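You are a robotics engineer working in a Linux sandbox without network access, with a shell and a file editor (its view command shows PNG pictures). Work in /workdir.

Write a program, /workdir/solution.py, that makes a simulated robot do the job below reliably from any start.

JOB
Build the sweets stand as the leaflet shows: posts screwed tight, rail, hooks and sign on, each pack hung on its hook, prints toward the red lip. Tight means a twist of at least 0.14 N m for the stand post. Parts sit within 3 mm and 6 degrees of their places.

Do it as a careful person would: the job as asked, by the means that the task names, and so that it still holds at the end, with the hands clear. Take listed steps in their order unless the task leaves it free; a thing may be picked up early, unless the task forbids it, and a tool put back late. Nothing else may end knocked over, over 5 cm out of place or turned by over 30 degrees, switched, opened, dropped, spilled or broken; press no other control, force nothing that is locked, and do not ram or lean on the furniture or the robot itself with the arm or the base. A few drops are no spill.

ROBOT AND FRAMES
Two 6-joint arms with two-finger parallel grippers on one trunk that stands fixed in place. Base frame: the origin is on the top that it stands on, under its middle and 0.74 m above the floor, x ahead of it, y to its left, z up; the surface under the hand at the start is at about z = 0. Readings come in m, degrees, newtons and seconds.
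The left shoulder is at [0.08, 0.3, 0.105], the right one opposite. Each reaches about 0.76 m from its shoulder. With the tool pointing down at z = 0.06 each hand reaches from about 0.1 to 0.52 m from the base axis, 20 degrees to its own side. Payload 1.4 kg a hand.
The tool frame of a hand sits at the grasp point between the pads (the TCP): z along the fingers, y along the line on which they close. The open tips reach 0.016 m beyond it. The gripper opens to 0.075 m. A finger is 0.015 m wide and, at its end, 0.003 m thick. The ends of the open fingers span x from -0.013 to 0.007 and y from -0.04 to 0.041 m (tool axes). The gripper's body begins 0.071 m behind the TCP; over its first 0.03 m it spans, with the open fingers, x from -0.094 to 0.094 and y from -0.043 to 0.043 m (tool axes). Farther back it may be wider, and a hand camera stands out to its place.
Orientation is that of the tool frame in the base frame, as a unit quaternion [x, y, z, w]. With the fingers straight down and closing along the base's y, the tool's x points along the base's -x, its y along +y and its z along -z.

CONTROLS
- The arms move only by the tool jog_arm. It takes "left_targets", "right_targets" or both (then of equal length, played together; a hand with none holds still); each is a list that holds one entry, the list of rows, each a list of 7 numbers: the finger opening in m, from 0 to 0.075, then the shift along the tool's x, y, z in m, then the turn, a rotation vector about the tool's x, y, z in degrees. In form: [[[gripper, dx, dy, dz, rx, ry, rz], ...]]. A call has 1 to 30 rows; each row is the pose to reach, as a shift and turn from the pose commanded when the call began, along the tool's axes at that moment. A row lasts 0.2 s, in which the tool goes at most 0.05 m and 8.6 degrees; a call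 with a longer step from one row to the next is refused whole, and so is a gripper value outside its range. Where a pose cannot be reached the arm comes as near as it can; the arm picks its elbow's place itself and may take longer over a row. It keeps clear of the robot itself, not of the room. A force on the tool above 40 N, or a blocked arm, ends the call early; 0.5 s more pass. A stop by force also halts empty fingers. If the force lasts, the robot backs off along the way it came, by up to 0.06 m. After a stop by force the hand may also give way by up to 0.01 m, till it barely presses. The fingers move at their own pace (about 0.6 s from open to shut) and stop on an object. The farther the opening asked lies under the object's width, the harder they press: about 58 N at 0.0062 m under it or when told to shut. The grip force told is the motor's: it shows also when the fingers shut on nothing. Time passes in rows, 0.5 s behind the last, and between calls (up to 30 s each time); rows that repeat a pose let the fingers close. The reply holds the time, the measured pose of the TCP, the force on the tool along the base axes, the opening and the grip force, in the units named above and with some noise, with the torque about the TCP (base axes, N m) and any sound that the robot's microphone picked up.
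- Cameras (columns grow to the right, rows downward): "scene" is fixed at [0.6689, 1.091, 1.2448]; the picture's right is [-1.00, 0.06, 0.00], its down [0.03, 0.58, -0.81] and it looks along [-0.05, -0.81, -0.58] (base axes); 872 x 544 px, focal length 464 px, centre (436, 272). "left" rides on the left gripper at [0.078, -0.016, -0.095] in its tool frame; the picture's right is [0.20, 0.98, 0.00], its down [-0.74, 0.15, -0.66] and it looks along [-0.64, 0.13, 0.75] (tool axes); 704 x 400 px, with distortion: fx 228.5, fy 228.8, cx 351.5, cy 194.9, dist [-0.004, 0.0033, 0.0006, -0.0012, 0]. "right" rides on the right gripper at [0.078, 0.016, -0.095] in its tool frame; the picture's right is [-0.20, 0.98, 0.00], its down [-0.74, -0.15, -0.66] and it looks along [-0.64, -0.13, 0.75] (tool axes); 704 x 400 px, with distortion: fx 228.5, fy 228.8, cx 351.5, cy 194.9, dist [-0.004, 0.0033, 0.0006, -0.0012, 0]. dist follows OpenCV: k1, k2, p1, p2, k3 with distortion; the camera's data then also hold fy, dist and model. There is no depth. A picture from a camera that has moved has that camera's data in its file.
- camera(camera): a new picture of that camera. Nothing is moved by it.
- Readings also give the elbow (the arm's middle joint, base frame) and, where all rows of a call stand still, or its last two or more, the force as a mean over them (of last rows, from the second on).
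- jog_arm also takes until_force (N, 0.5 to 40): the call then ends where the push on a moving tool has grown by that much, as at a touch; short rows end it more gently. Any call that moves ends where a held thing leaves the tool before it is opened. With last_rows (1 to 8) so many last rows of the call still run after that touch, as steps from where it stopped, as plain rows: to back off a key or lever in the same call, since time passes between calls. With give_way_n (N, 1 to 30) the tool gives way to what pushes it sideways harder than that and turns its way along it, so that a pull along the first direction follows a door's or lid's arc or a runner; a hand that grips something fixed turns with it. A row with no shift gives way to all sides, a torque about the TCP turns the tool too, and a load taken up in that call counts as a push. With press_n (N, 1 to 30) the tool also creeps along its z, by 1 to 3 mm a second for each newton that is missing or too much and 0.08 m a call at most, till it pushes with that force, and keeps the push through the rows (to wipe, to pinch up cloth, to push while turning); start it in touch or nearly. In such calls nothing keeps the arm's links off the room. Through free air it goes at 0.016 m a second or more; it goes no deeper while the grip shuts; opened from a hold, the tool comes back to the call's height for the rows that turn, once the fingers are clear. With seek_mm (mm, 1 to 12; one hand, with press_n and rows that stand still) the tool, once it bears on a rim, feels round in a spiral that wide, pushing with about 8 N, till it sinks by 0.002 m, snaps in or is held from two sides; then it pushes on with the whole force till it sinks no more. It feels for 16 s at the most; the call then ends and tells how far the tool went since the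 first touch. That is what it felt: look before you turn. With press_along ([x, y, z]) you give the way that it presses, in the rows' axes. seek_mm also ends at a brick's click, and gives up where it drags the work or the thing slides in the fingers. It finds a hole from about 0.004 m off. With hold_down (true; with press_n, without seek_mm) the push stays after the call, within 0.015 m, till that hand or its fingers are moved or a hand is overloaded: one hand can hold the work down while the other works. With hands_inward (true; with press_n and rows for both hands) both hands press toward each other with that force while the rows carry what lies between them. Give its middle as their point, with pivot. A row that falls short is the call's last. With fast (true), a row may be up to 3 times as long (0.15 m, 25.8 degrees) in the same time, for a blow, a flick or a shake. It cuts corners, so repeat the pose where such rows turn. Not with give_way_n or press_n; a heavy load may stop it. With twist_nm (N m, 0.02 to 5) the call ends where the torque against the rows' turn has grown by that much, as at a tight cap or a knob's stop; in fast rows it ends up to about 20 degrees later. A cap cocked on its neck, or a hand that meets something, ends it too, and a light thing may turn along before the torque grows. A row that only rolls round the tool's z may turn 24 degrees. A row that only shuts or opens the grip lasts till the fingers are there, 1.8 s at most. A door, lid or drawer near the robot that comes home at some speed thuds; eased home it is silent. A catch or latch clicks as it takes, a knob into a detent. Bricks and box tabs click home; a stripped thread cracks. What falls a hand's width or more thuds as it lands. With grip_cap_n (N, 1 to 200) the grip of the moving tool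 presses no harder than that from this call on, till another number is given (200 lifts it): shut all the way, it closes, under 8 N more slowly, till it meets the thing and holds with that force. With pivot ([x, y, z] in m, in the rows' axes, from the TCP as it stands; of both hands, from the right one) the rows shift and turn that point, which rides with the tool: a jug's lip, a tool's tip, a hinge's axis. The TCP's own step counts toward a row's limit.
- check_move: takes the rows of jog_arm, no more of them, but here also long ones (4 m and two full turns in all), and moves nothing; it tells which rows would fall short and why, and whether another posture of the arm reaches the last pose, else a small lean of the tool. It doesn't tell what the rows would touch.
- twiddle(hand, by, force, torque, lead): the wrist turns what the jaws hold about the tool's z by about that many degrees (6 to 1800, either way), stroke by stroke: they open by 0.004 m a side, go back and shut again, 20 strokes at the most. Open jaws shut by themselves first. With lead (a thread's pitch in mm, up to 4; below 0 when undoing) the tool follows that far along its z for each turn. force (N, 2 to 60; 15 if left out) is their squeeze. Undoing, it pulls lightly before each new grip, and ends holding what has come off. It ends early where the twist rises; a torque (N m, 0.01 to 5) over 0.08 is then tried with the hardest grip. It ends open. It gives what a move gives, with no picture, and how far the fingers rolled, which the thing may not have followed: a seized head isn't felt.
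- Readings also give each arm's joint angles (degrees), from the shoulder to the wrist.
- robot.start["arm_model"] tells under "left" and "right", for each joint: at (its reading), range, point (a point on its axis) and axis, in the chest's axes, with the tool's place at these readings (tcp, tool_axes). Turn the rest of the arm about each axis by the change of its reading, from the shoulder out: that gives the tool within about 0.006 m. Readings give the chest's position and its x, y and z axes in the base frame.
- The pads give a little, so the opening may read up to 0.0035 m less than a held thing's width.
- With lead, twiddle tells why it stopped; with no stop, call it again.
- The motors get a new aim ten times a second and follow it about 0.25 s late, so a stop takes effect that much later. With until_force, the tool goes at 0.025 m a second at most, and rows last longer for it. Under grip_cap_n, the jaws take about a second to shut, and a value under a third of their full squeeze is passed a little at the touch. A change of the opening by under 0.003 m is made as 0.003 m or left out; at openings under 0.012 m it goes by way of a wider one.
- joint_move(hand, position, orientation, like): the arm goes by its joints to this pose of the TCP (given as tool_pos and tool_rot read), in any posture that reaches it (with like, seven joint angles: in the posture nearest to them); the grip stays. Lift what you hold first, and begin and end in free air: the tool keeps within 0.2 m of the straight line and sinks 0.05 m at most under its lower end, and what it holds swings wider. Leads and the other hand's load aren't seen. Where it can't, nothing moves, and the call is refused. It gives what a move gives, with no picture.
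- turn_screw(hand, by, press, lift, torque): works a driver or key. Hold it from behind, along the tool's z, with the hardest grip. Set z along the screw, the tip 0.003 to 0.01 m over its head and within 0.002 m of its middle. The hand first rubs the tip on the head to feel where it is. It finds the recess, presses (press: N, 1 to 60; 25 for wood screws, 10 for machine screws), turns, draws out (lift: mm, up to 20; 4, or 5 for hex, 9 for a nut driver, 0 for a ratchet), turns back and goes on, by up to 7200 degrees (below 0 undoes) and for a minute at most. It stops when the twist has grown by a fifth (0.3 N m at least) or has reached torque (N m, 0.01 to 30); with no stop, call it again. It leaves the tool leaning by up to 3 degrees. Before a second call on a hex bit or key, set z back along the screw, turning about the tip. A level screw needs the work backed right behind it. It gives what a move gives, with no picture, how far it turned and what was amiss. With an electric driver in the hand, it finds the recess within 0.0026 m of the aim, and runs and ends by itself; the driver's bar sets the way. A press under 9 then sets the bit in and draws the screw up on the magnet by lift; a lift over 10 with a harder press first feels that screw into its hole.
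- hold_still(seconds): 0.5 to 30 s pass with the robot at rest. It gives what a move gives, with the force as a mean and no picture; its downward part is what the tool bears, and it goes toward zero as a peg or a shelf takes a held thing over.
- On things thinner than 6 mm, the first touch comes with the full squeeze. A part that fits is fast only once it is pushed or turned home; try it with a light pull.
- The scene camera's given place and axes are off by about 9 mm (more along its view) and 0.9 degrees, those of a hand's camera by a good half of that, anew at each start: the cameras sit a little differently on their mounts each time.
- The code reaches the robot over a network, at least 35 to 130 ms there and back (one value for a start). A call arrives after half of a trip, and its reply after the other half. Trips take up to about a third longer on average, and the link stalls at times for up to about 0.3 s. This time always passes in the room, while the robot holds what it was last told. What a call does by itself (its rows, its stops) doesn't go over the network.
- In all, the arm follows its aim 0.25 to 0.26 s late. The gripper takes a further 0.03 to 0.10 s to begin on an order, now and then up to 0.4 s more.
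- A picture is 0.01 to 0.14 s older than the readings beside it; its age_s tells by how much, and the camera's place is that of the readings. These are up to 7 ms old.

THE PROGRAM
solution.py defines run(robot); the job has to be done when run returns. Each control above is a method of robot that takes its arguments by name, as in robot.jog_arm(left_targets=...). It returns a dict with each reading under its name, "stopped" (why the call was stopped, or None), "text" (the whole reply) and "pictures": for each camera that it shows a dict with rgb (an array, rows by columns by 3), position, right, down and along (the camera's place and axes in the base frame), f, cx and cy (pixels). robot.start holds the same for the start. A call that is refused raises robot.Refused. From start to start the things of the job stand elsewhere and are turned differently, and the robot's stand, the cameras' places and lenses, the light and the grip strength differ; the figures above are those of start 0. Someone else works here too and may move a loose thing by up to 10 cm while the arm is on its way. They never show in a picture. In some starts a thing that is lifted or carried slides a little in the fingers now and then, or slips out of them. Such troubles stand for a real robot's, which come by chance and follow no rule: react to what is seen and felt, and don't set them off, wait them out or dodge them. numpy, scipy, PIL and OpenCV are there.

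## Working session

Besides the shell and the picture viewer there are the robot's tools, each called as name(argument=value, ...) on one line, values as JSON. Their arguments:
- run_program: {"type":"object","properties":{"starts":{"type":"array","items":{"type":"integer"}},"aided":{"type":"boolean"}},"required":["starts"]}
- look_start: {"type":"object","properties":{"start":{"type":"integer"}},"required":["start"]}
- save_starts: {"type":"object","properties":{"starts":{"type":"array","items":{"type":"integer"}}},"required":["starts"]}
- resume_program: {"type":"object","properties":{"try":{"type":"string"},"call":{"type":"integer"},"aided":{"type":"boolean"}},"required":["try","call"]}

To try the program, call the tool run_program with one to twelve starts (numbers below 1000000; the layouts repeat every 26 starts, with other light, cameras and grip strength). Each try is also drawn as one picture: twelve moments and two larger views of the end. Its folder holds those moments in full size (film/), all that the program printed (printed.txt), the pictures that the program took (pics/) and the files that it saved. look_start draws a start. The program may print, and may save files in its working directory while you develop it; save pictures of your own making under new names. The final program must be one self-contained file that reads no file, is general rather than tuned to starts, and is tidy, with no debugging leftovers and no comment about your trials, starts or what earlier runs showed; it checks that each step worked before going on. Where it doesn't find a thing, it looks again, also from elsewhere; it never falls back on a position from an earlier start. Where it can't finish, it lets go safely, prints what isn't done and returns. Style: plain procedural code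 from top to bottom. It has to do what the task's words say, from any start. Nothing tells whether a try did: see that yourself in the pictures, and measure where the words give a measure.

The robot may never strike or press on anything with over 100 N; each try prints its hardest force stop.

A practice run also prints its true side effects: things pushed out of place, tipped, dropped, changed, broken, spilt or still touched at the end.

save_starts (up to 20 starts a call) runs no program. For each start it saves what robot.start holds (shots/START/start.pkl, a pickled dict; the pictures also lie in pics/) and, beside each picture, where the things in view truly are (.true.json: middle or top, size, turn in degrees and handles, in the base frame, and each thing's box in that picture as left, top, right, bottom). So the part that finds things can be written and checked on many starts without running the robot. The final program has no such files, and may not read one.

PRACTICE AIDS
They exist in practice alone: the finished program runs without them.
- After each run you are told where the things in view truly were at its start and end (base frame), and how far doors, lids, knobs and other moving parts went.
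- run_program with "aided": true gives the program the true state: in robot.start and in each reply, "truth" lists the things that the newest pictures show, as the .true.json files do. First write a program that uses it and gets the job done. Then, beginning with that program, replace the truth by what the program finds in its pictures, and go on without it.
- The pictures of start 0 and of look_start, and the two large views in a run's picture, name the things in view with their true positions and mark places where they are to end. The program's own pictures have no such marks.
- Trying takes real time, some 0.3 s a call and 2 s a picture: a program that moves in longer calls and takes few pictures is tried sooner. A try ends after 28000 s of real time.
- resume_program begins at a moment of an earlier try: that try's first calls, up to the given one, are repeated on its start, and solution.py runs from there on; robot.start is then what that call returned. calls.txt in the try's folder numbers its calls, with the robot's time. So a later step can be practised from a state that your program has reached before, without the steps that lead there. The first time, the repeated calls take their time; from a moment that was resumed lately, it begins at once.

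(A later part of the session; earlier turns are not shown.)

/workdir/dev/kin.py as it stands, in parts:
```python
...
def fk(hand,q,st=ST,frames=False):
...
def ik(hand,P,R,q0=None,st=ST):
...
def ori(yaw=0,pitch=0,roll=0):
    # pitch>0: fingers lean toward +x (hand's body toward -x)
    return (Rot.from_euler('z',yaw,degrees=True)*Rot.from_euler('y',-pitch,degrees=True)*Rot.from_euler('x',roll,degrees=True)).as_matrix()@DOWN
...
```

View /workdir/v/a.png

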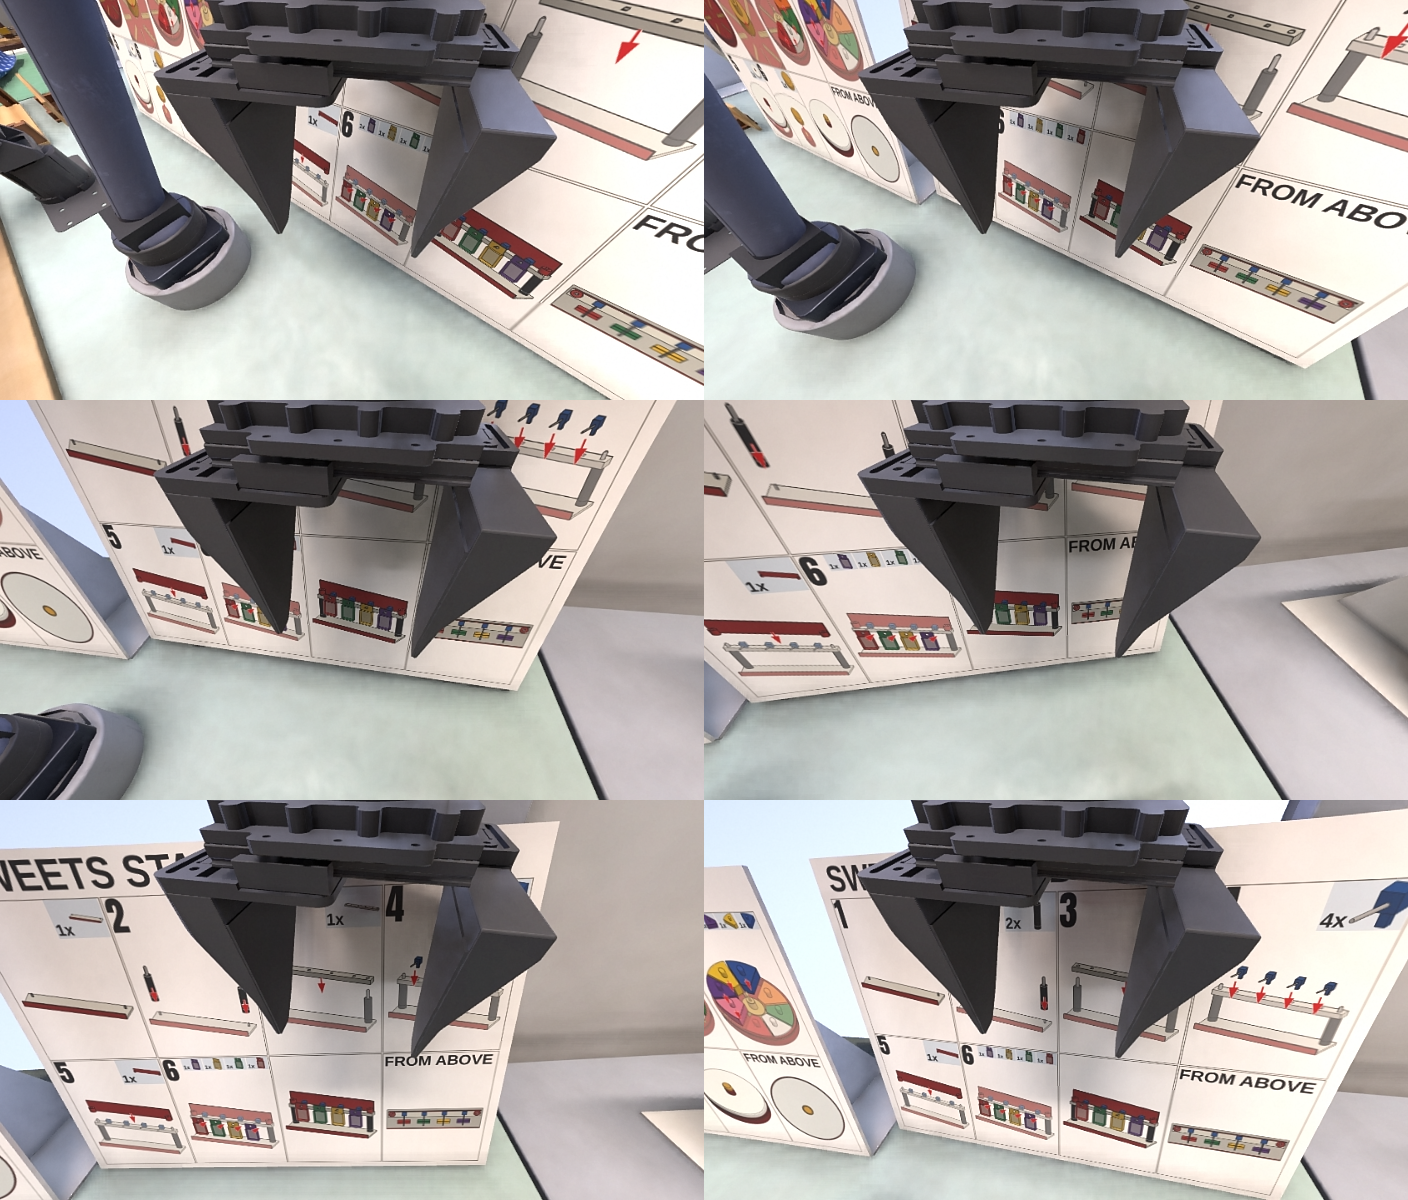

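```bash
cd /workdir; python3 -c "
import cv2,glob,numpy as np
a=cv2.imread('runs/006_start0/pics/007_left.png')[::-1,::-1][220:340,470:680]
b=cv2.imread('runs/006_start0/pics/015_left.png')[::-1,::-1][260:380,260:470]
c=cv2.imread('runs/006_start0/pics/015_left.png')[::-1,::-1][140:260,470:680]
d=cv2.imread('runs/006_start0/pics/011_left.png')[::-1,::-1][160:280,0:210]
ims=[cv2.resize(x,None,fx=4,fy=4,interpolation=cv2.INTER_CUBIC) for x in (a,b,c,d)]
cv2.imwrite('v/a.png',np.vstack([np.hstack(ims[:2]),np.hstack(ims[2:4])]))
"
```

```text
(no output)
```

View /workdir/v/a.png

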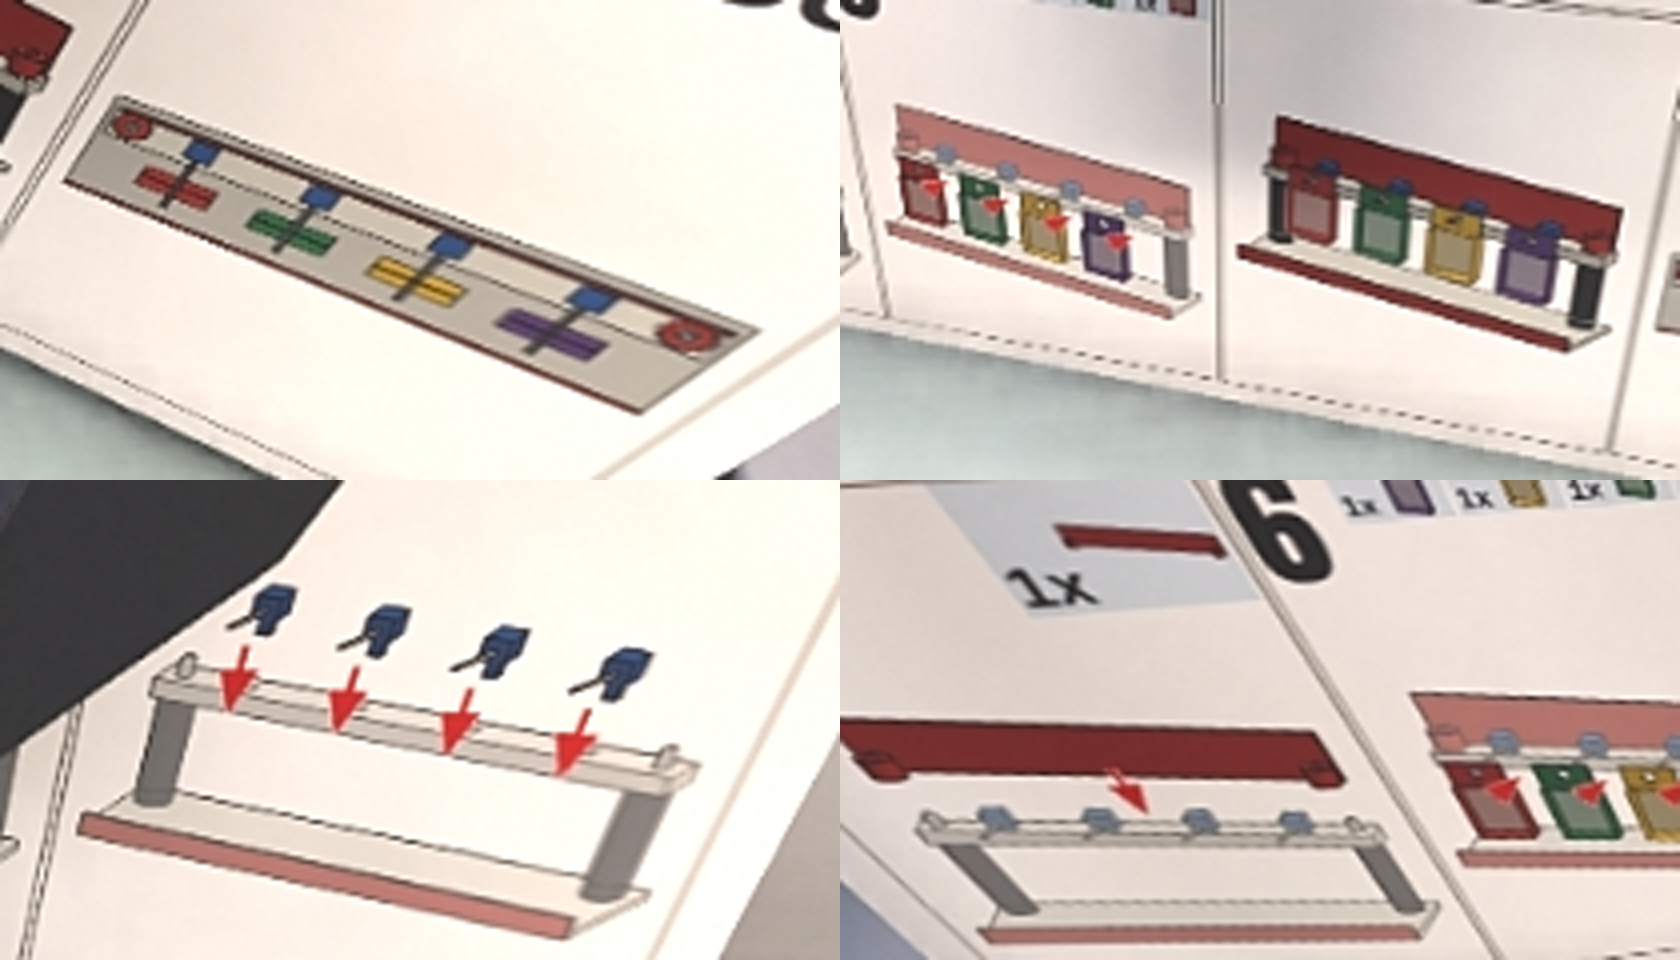

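View /workdir/runs/006_start0/film.png

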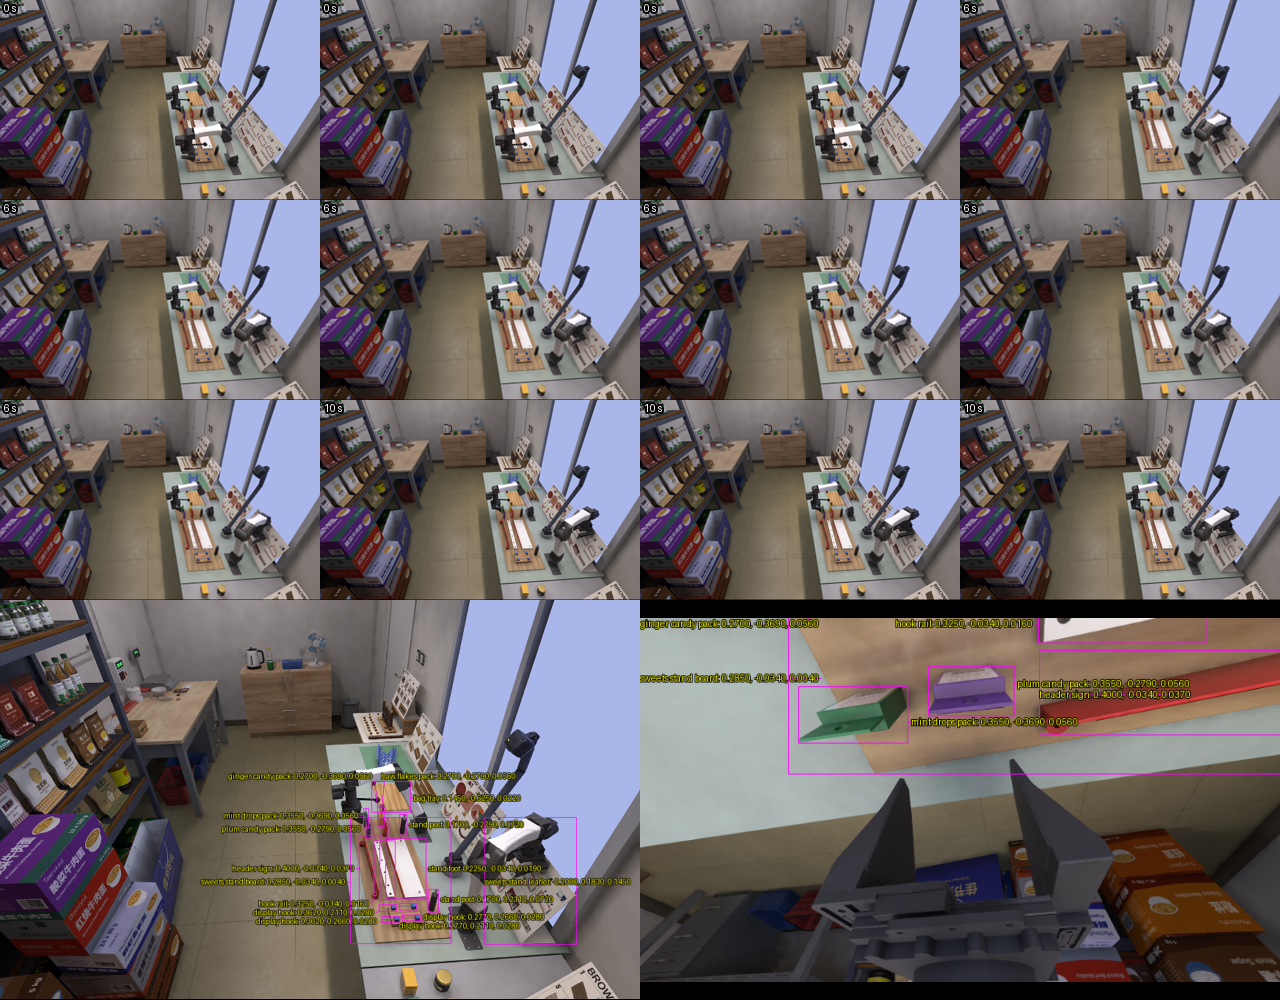

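```bash
cd /workdir/dev; cat > gen_look.py <<'EOF'
from kin import *
np.set_printoptions(precision=3,suppress=True,linewidth=200)
L=[]
for hand,P,yaw,pitch in [
 ('left',(0.30,0.24,0.10),0,0),
 ('left',(0.36,0.28,0.06),-90,0),
 ('left',(0.36,0.30,0.055),-90,25),
 ('left',(0.36,0.28,0.16),-90,0),
 ('left',(0.32,0.09,0.10),-90,0),
 ('left',(0.325,0.08,0.06),-90,0),
 ('left',(0.40,0.08,0.10),-90,0),
 ('left',(0.30,0.08,0.12),-90,0),
 ('left',(0.20,0.08,0.06),-90,0),
 ('left',(0.22,0.08,0.17),-90,0),
 ('left',(0.19,0.20,0.175),-45,0),
 ('left',(0.2,0.17,0.17),-90,10),
 ('left',(0.35,0.3,0.17),0,10),
 ('right',(0.30,-0.31,0.15),0,0),
 ('right',(0.34,-0.28,0.15),90,0),
 ('right',(0.27,-0.3,0.15),150,0),
 ('right',(0.35,-0.3,0.15),90,0),
 ('right',(0.40,-0.16,0.10),90,0),
 ('right',(0.34,-0.05,0.10),150,0),
 ]:
    R=ori(yaw,pitch)
    q,e,a=ik(hand,np.array(P),R)
    print(q,e,a)
    P,R=fk(hand,q)
    L.append((hand,P.round(4).tolist(),Rot.from_matrix(R).as_quat().round(4).tolist(),q.round(1).tolist()))
open('../solution.py','w').write(f'''
import numpy as np,pickle
L={L!r}
def run(robot):
    print(robot.check_move(left_targets=[[[0.075,0,0,-0.2,0,0,0]]]))
    r=robot.jog_arm(left_targets=[[[0.075,0.02,0,-0.03,0,0,0]]])
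    print(r['text'],r.keys())
    out=[]
    for hand,P,Q,q in L:
        try:
            r=robot.joint_move(hand=hand,position=P,orientation=Q,like=q)
            r=robot.hold_still(seconds=0.5)
            c=robot.camera(camera=hand)
            print(P,r[hand+'_tool_pos'],Q,r[hand+'_tool_rot'])
            out.append((hand,r,c))
        except robot.Refused as e:
            print('refused',e)
    pickle.dump(out,open('views.pkl','wb'))
''')
EOF
python3 gen_look.py
```

```text
[ 11.922   4.26    0.    105.868  69.871  90.004  11.915] 9.845251272217411e-12 1.4774067089585585e-12
[ 12.056   9.398   0.    109.332  61.267  90.003 -77.951] 2.077037090527612e-13 2.294040972447373e-14
[ -5.771   9.143   0.    110.111  63.428  65.138 -96.37 ] 1.6782945342419287e-13 1.7086034933818063e-14
[ 12.056   8.015   0.     88.03   83.951  90.003 -77.951] 1.2994827337208941e-12 3.7951942704719533e-13
[ 44.337  20.296   0.     86.263  73.438  90.004 -45.67 ] 8.326672684688674e-14 1.9584683894628747e-14
[ 44.897  23.713   0.     90.651  65.634  90.004 -45.11 ] 1.929212175352502e-13 1.7538152215027594e-14
[ 37.834  37.16    0.     60.937  81.899  90.004 -52.173] 1.8253379971363983e-13 3.4818818878285674e-14
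[ 47.731  18.698   0.     83.876  77.423  90.004 -42.276] 1.193812447098184e-13 1.590933523767393e-14
[ 62.064   7.73    0.    111.269  60.999  90.004 -27.943] 1.7911084993976295e-12 1.918902322210541e-13
[ 58.784   8.81    0.     84.813  86.374  90.004 -31.223] 3.10083944236932e-12 9.396554820019747e-13
[ 39.136 -13.064   0.    104.848  88.     90.01   -5.87 ] 0.9615744804152411 0.21502294545601744
[ 45.904 -16.265   0.    107.107  81.938  83.063 -43.665] 3.8659043403122317e-13 8.42026447165316e-14
[-0.005  5.147  0.    88.026 76.826 90.003 -0.012] 4.098907471858384e-12 1.6664415387611174e-12
[-2.009  2.798  0.    96.063 81.14  89.998 -2.014] 3.3879997739887655e-13 1.209854906452732e-13
[ 12.874   3.455   0.     95.368  81.18   89.997 -77.131] 1.841096603147574e-13 7.993297733807258e-15
[  24.177  -21.574    0.     117.511   84.518   96.577 -118.   ] 28.399209818576857 10.212895431545125
[  8.626   4.79    0.     93.932  81.281  89.997 -81.38 ] 2.305551267378102e-13 3.3357451558331774e-14
[ 28.423  25.664   0.     78.713  75.625  89.997 -61.582] 2.6239296785908592e-12 1.2008437212587949e-12
[  48.35    20.402    0.      86.133   73.469   89.997 -101.656] 1.3873526672772796e-11 7.073016927883523e-12
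```

run_program(starts=[0], aided=true)

```text
start 0: the program ran to its end; ended at 45 s after 59 calls; force stops 0; side effects: none; picture: runs/007_start0/film.png
truly, at the start (base frame, m): hook rail middle [0.325, -0.034, 0.016], turned 89.0 degrees; header sign middle [0.4, -0.034, 0.037], turned 91.0 degrees; display hook middle [0.362, 0.211, 0.028], turned 90.0 degrees; haw flakes pack middle [0.27, -0.279, 0.056], turned 94.0 degrees; display hook middle [0.362, 0.266, 0.028], turned 90.0 degrees; mint drops pack middle [0.355, -0.369, 0.056], turned 87.0 degrees; display hook middle [0.277, 0.211, 0.028], turned 90.0 degrees; ginger candy pack middle [0.27, -0.369, 0.056], turned 92.0 degrees; display hook middle [0.277, 0.266, 0.028], turned 90.0 degrees; plum candy pack middle [0.355, -0.279, 0.056], turned 85.0 degrees; stand post middle [0.17, -0.279, 0.072], turned 91.0 degrees; stand post middle [0.17, 0.211, 0.072], turned 90.0 degrees; hook block middle [0.293, 0.238, 0.017], turned 90.0 degrees; spice box middle [0.355, 0.517, 0.035], turned 87.0 degrees; sesame paste jar middle [0.235, 0.52, 0.033], turned 94.0 degrees; sweets stand board middle [0.285, -0.034, 0.004], turned 90.0 degrees
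truly, at the end (base frame, m): hook rail middle [0.325, -0.034, 0.016], turned 89.0 degrees; header sign middle [0.416, -0.035, 0.037], turned 87.0 degrees; display hook middle [0.362, 0.211, 0.028], turned 90.0 degrees; haw flakes pack middle [0.27, -0.279, 0.056], turned 94.0 degrees; display hook middle [0.362, 0.266, 0.028], turned 90.0 degrees; mint drops pack middle [0.355, -0.369, 0.056], turned 87.0 degrees; display hook middle [0.277, 0.211, 0.028], turned 90.0 degrees; ginger candy pack middle [0.27, -0.369, 0.056], turned 92.0 degrees; display hook middle [0.277, 0.266, 0.028], turned 90.0 degrees; plum candy pack middle [0.355, -0.279, 0.056], turned 85.0 degrees; stand post middle [0.17, -0.279, 0.072], turned 91.0 degrees; stand post middle [0.17, 0.211, 0.072], turned 90.0 degrees; sweets stand board middle [0.285, -0.034, 0.004], turned 90.0 degrees; stand foot middle [0.225, -0.034, 0.019], turned 90.0 degrees; hook block middle [0.293, 0.238, 0.017], turned 90.0 degrees; spice box middle [0.355, 0.517, 0.035], turned 87.0 degrees
20.0, -120.0]
chest position: [-0.0002, -0.0001, 0.1049]
chest axes: [[1.0, 0.0, 0.0], [0.0, 1.0, 0.0], [0.0, 0.0, 1.0]] dict_keys(['stopped', 'text', 'time', 'left_tool_pos', 'left_tool_rot', 'left_force', 'left_wrist_torque', 'left_width', 'left_finger_force', 'left_joint angles', 'left_elbow', 'right_tool_pos', 'right_tool_rot', 'right_force', 'right_wrist_torque', 'right_width', 'right_finger_force', 'right_joint angles', 'right_elbow', "left joints allow a turn about the tool's z of", 'chest position', 'chest axes', 'truth', 'pictures'])
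[0.3, 0.24, 0.1] [0.3014, 0.2393, 0.0997] [-0.0, 1.0, -0.0, -0.0] [0.001, 1.0, -0.002, -0.003]
[0.36, 0.28, 0.06] [0.3612, 0.2803, 0.0638] [0.7071, 0.7071, 0.0, 0.0] [0.705, 0.709, 0.002, 0.003]
[0.36, 0.3, 0.055] [0.3622, 0.3005, 0.0553] [0.6903, 0.6903, -0.153, 0.153] [0.69, 0.691, -0.151, 0.153]
[0.36, 0.28, 0.16] [0.3602, 0.2799, 0.1555] [0.7071, 0.7071, 0.0, 0.0] [0.709, 0.705, -0.006, -0.003]
[0.32, 0.09, 0.1] [0.3184, 0.0899, 0.1011] [0.7071, 0.7071, -0.0, -0.0] [0.71, 0.705, -0.004, 0.003]
[0.325, 0.08, 0.06] [0.3261, 0.0789, 0.0636] [0.7071, 0.7071, 0.0, -0.0] [0.708, 0.706, -0.004, 0.007]
[0.4, 0.08, 0.1] [0.3978, 0.0793, 0.1017] [0.7071, 0.7071, 0.0, -0.0] [0.706, 0.708, -0.004, 0.004]
[0.3, 0.08, 0.12] [0.2998, 0.0788, 0.1182] [0.7071, 0.7071, -0.0, 0.0] [0.71, 0.705, -0.004, -0.003]
[0.2, 0.08, 0.06] [0.2, 0.0788, 0.0587] [0.7071, 0.7071, -0.0, -0.0] [0.709, 0.705, -0.004, -0.004]
[0.22, 0.08, 0.17] [0.2171, 0.0797, 0.1687] [0.7071, 0.7071, -0.0, 0.0] [0.708, 0.706, -0.004, 0.0]
[0.1902, 0.1999, 0.1741] [0.1917, 0.1987, 0.1736] [0.3827, 0.9239, -0.0005, 0.0018] [0.388, 0.922, -0.001, 0.005]
[0.2, 0.17, 0.17] [0.2006, 0.1705, 0.1702] [0.7044, 0.7044, -0.0616, 0.0616] [0.701, 0.708, -0.06, 0.061]
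[0.35, 0.3, 0.17] [0.3484, 0.2994, 0.1705] [0.0, 0.9962, -0.0, 0.0872] [0.004, 0.996, -0.003, 0.089]
[0.3, -0.31, 0.15] [0.2992, -0.3086, 0.151] [-0.0, 1.0, -0.0, 0.0] [0.0, 1.0, 0.0, -0.003]
[0.34, -0.28, 0.15] [0.3388, -0.2809, 0.1501] [-0.7071, 0.7071, -0.0, -0.0] [-0.704, 0.71, 0.001, 0.001]
[0.2584, -0.2741, 0.15] [0.2579, -0.2731, 0.1498] [0.9445, -0.3234, 0.0363, 0.0446] [0.943, -0.327, 0.033, 0.044]
[0.35, -0.3, 0.15] [0.3496, -0.3002, 0.1509] [-0.7071, 0.7071, 0.0, -0.0] [0.709, -0.705, 0.004, -0.001]
[0.4, -0.16, 0.1] [0.4005, -0.1597, 0.1013] [-0.7071, 0.7071, -0.0, 0.0] [0.708, -0.706, 0.001, -0.002]
[0.34, -0.05, 0.1] [0.3394, -0.0483, 0.0976] [0.9659, -0.2588, 0.0, 0.0] [0.965, -0.262, -0.002, 0.002]
```

```bash
cd /workdir; head -c 2200 runs/007_start0/printed.txt; python3 -c "
import cv2,glob,numpy as np,pickle
V=pickle.load(open('runs/007_start0/views.pkl','rb'))
ims=[c['pictures'][h]['rgb'][::-1,::-1,::-1].copy() for h,r,c in V]
for i,im in enumerate(ims): cv2.putText(im,str(i),(5,25),0,0.8,(0,255,255),2)
ims.append(ims[0]*0)
for k,n in ((0,'a'),(6,'b'),(13,'c')):
    cv2.imwrite(f'v/{n}.png',np.vstack([np.hstack(ims[k+2*j:k+2*j+2]) for j in range(3)]))
"
```

```text
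{'stopped': None, 'text': 'left hand would fall short: row 1 (row 1: joint 4 at its end (1 is at the shoulder); short by 0.18 m and 0.0 degrees; no clear posture reaches the last pose from here)', 'left hand would fall short': 'row 1 (row 1: joint 4 at its end (1 is at the shoulder); short by 0.18 m and 0.0 degrees; no clear posture reaches the last pose from here)', 'truth': [{'name': 'hook rail', 'centre': [0.325, -0.034, 0.016], 'size': [0.36, 0.03, 0.016], 'yaw': 89.0, 'tilt': 0, 'foot_top_z': [0.008, 0.024]}, {'name': 'header sign', 'centre': [0.4, -0.034, 0.037], 'size': [0.356, 0.026, 0.058], 'yaw': 91.0, 'tilt': 0, 'foot_top_z': [0.008, 0.066]}, {'name': 'display hook', 'centre': [0.362, 0.211, 0.028], 'size': [0.018, 0.072, 0.033], 'yaw': 90.0, 'tilt': 0, 'foot_top_z': [0.011, 0.044]}, {'name': 'haw flakes pack', 'centre': [0.27, -0.279, 0.056], 'size': [0.05, 0.02, 0.095], 'yaw': 94.0, 'tilt': 0, 'foot_top_z': [0.008, 0.103]}, {'name': 'display hook', 'centre': [0.362, 0.266, 0.028], 'size': [0.018, 0.072, 0.033], 'yaw': 90.0, 'tilt': 0, 'foot_top_z': [0.011, 0.044]}, {'name': 'mint drops pack', 'centre': [0.355, -0.369, 0.056], 'size': [0.05, 0.02, 0.095], 'yaw': 87.0, 'tilt': 0, 'foot_top_z': [0.008, 0.103]}, {'name': 'display hook', 'centre': [0.277, 0.211, 0.028], 'size': [0.018, 0.072, 0.033], 'yaw': 90.0, 'tilt': 0, 'foot_top_z': [0.011, 0.044]}, {'name': 'ginger candy pack', 'centre': [0.27, -0.369, 0.056], 'size': [0.05, 0.02, 0.095], 'yaw': 92.0, 'tilt': 0, 'foot_top_z': [0.008, 0.103]}, {'name': 'display hook', 'centre': [0.277, 0.266, 0.028], 'size': [0.018, 0.072, 0.033], 'yaw': 90.0, 'tilt': 0, 'foot_top_z': [0.011, 0.044]}, {'name': 'plum candy pack', 'centre': [0.355, -0.279, 0.056], 'size': [0.05, 0.02, 0.095], 'yaw': 85.0, 'tilt': 0, 'foot_top_z':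 [0.008, 0.103]}, {'name': 'stand post', 'centre': [0.17, -0.279, 0.072], 'size': [0.026, 0.026, 0.128], 'yaw': 91.0, 'tilt': 0, 'foot_top_z': [0.008, 0.136]}, {'name': 'stand post', 'centre': [0.17, 0.211, 0.072], 'size': [0.026, 0.026, 0.128], 'yaw': 90.0, 'tilt': 0, 'foot_top_z': [0.008, 0.136]}, {'name': 'hook block', 'centre': [0.293, 0.238, 0.017], 'size': [0.091, 0.125, 0.018], 'yaw': 9
```

View /workdir/v/a.png

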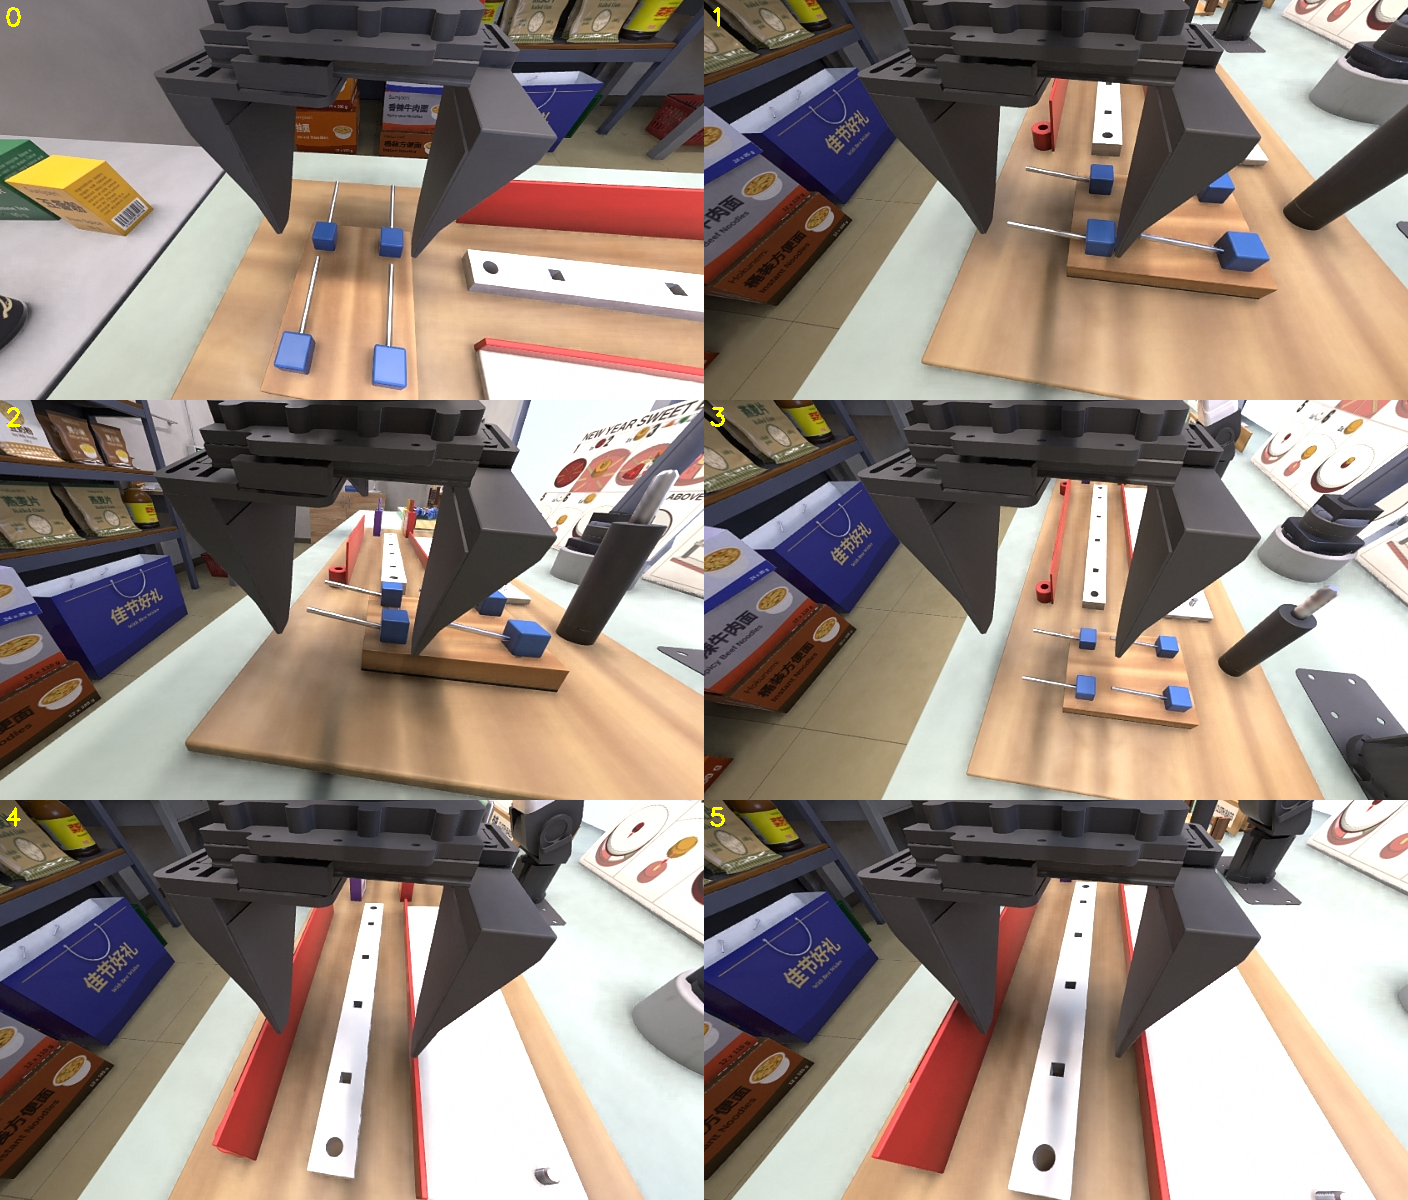

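View /workdir/v/b.png

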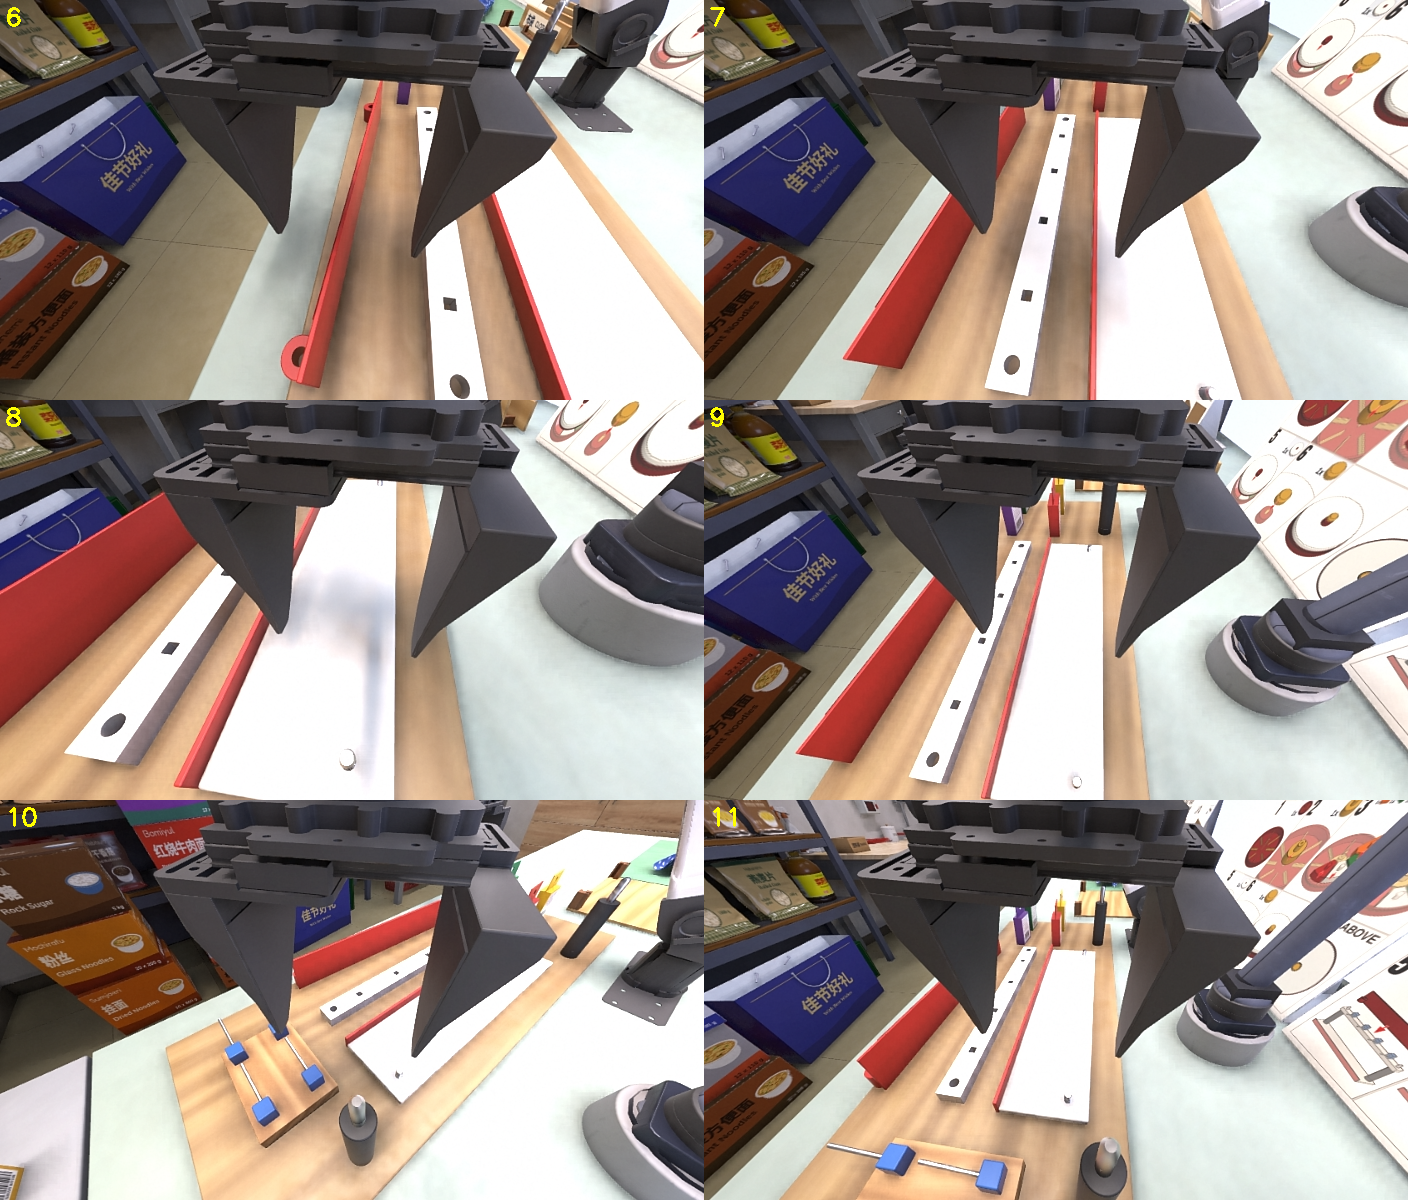

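View /workdir/v/c.png

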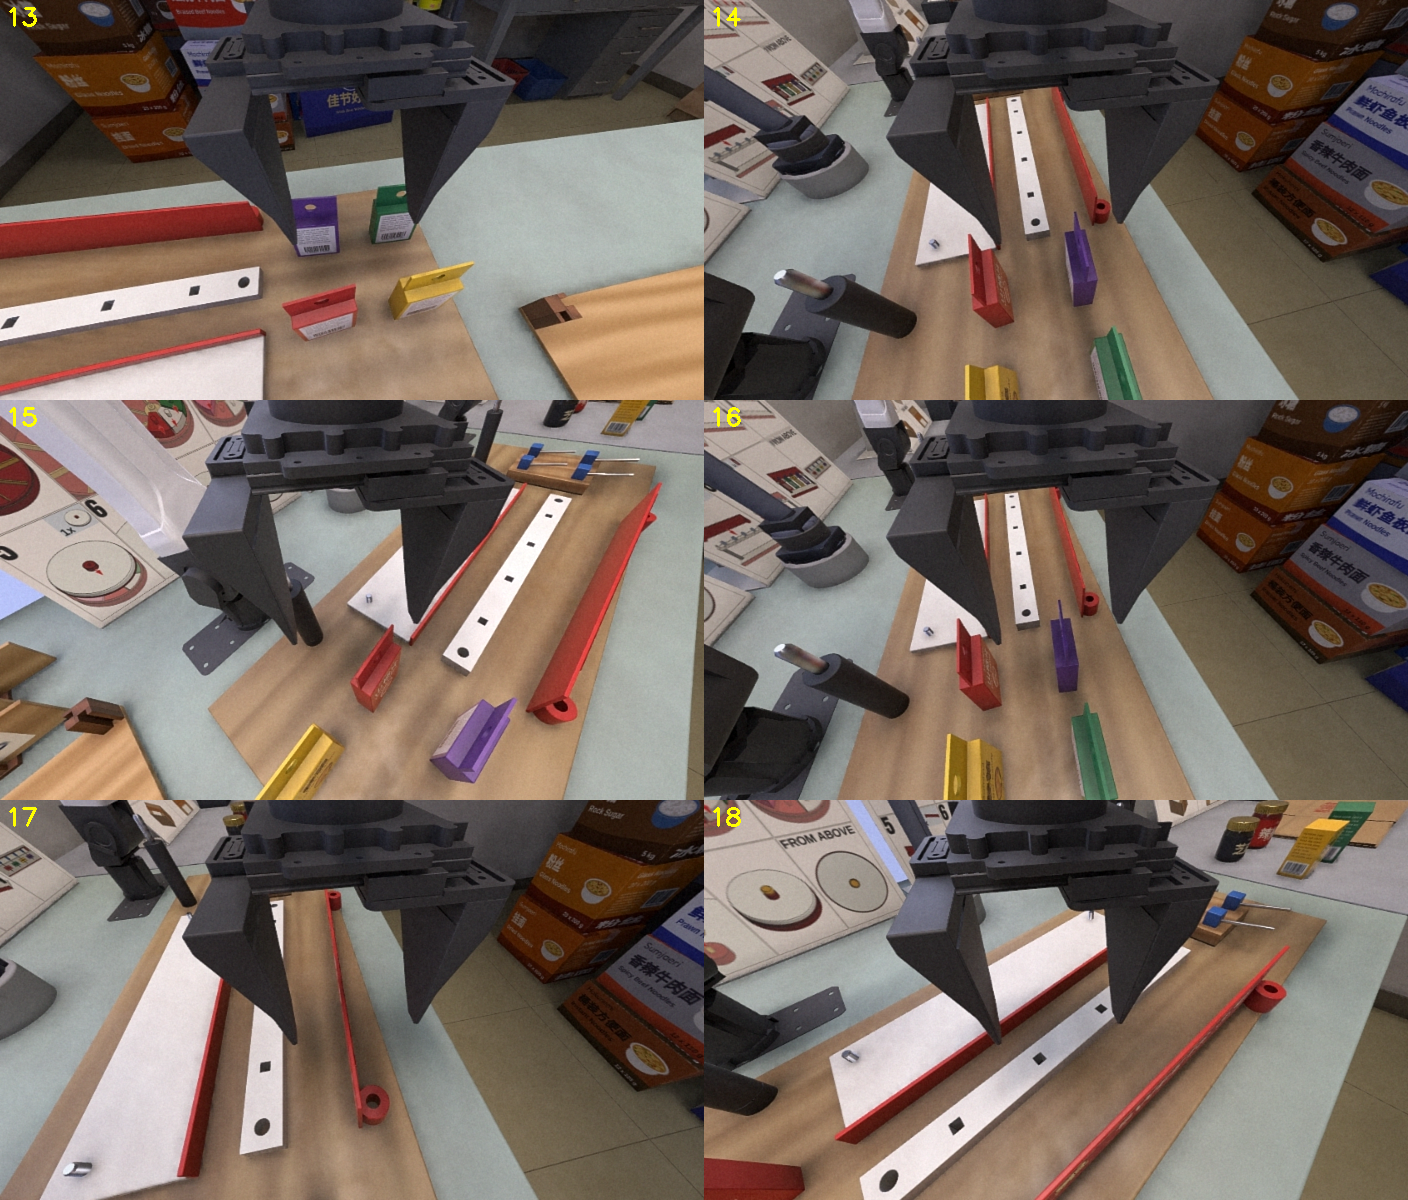

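```bash
cd /workdir
python3 -c "
import cv2,glob,numpy as np,pickle
V=pickle.load(open('runs/007_start0/views.pkl','rb'))
ims=[c['pictures'][h]['rgb'][::-1,::-1,::-1].copy() for h,r,c in V]
def crop(i,u,v,w=70,h=60,s=6): 
    u=int(np.clip(u,w//2,704-w//2));v=int(np.clip(v,h//2,400-h//2))
    return cv2.resize(ims[i][v-h//2:v+h//2,u-w//2:u+w//2],None,fx=s,fy=s,interpolation=cv2.INTER_CUBIC)
rows=[[crop(2,655,100),crop(8,348,360),crop(17,78,368),crop(14,100,283)],[crop(5,340,357),crop(5,353,270),crop(17,370,305),crop(6,300,360)],[crop(2,525,240),crop(2,335,215),crop(13,315,215),crop(11,402,360)]]
cv2.imwrite('v/a.png',np.vstack([np.hstack(r) for r in rows]))
"
```

```text
(no output)
```

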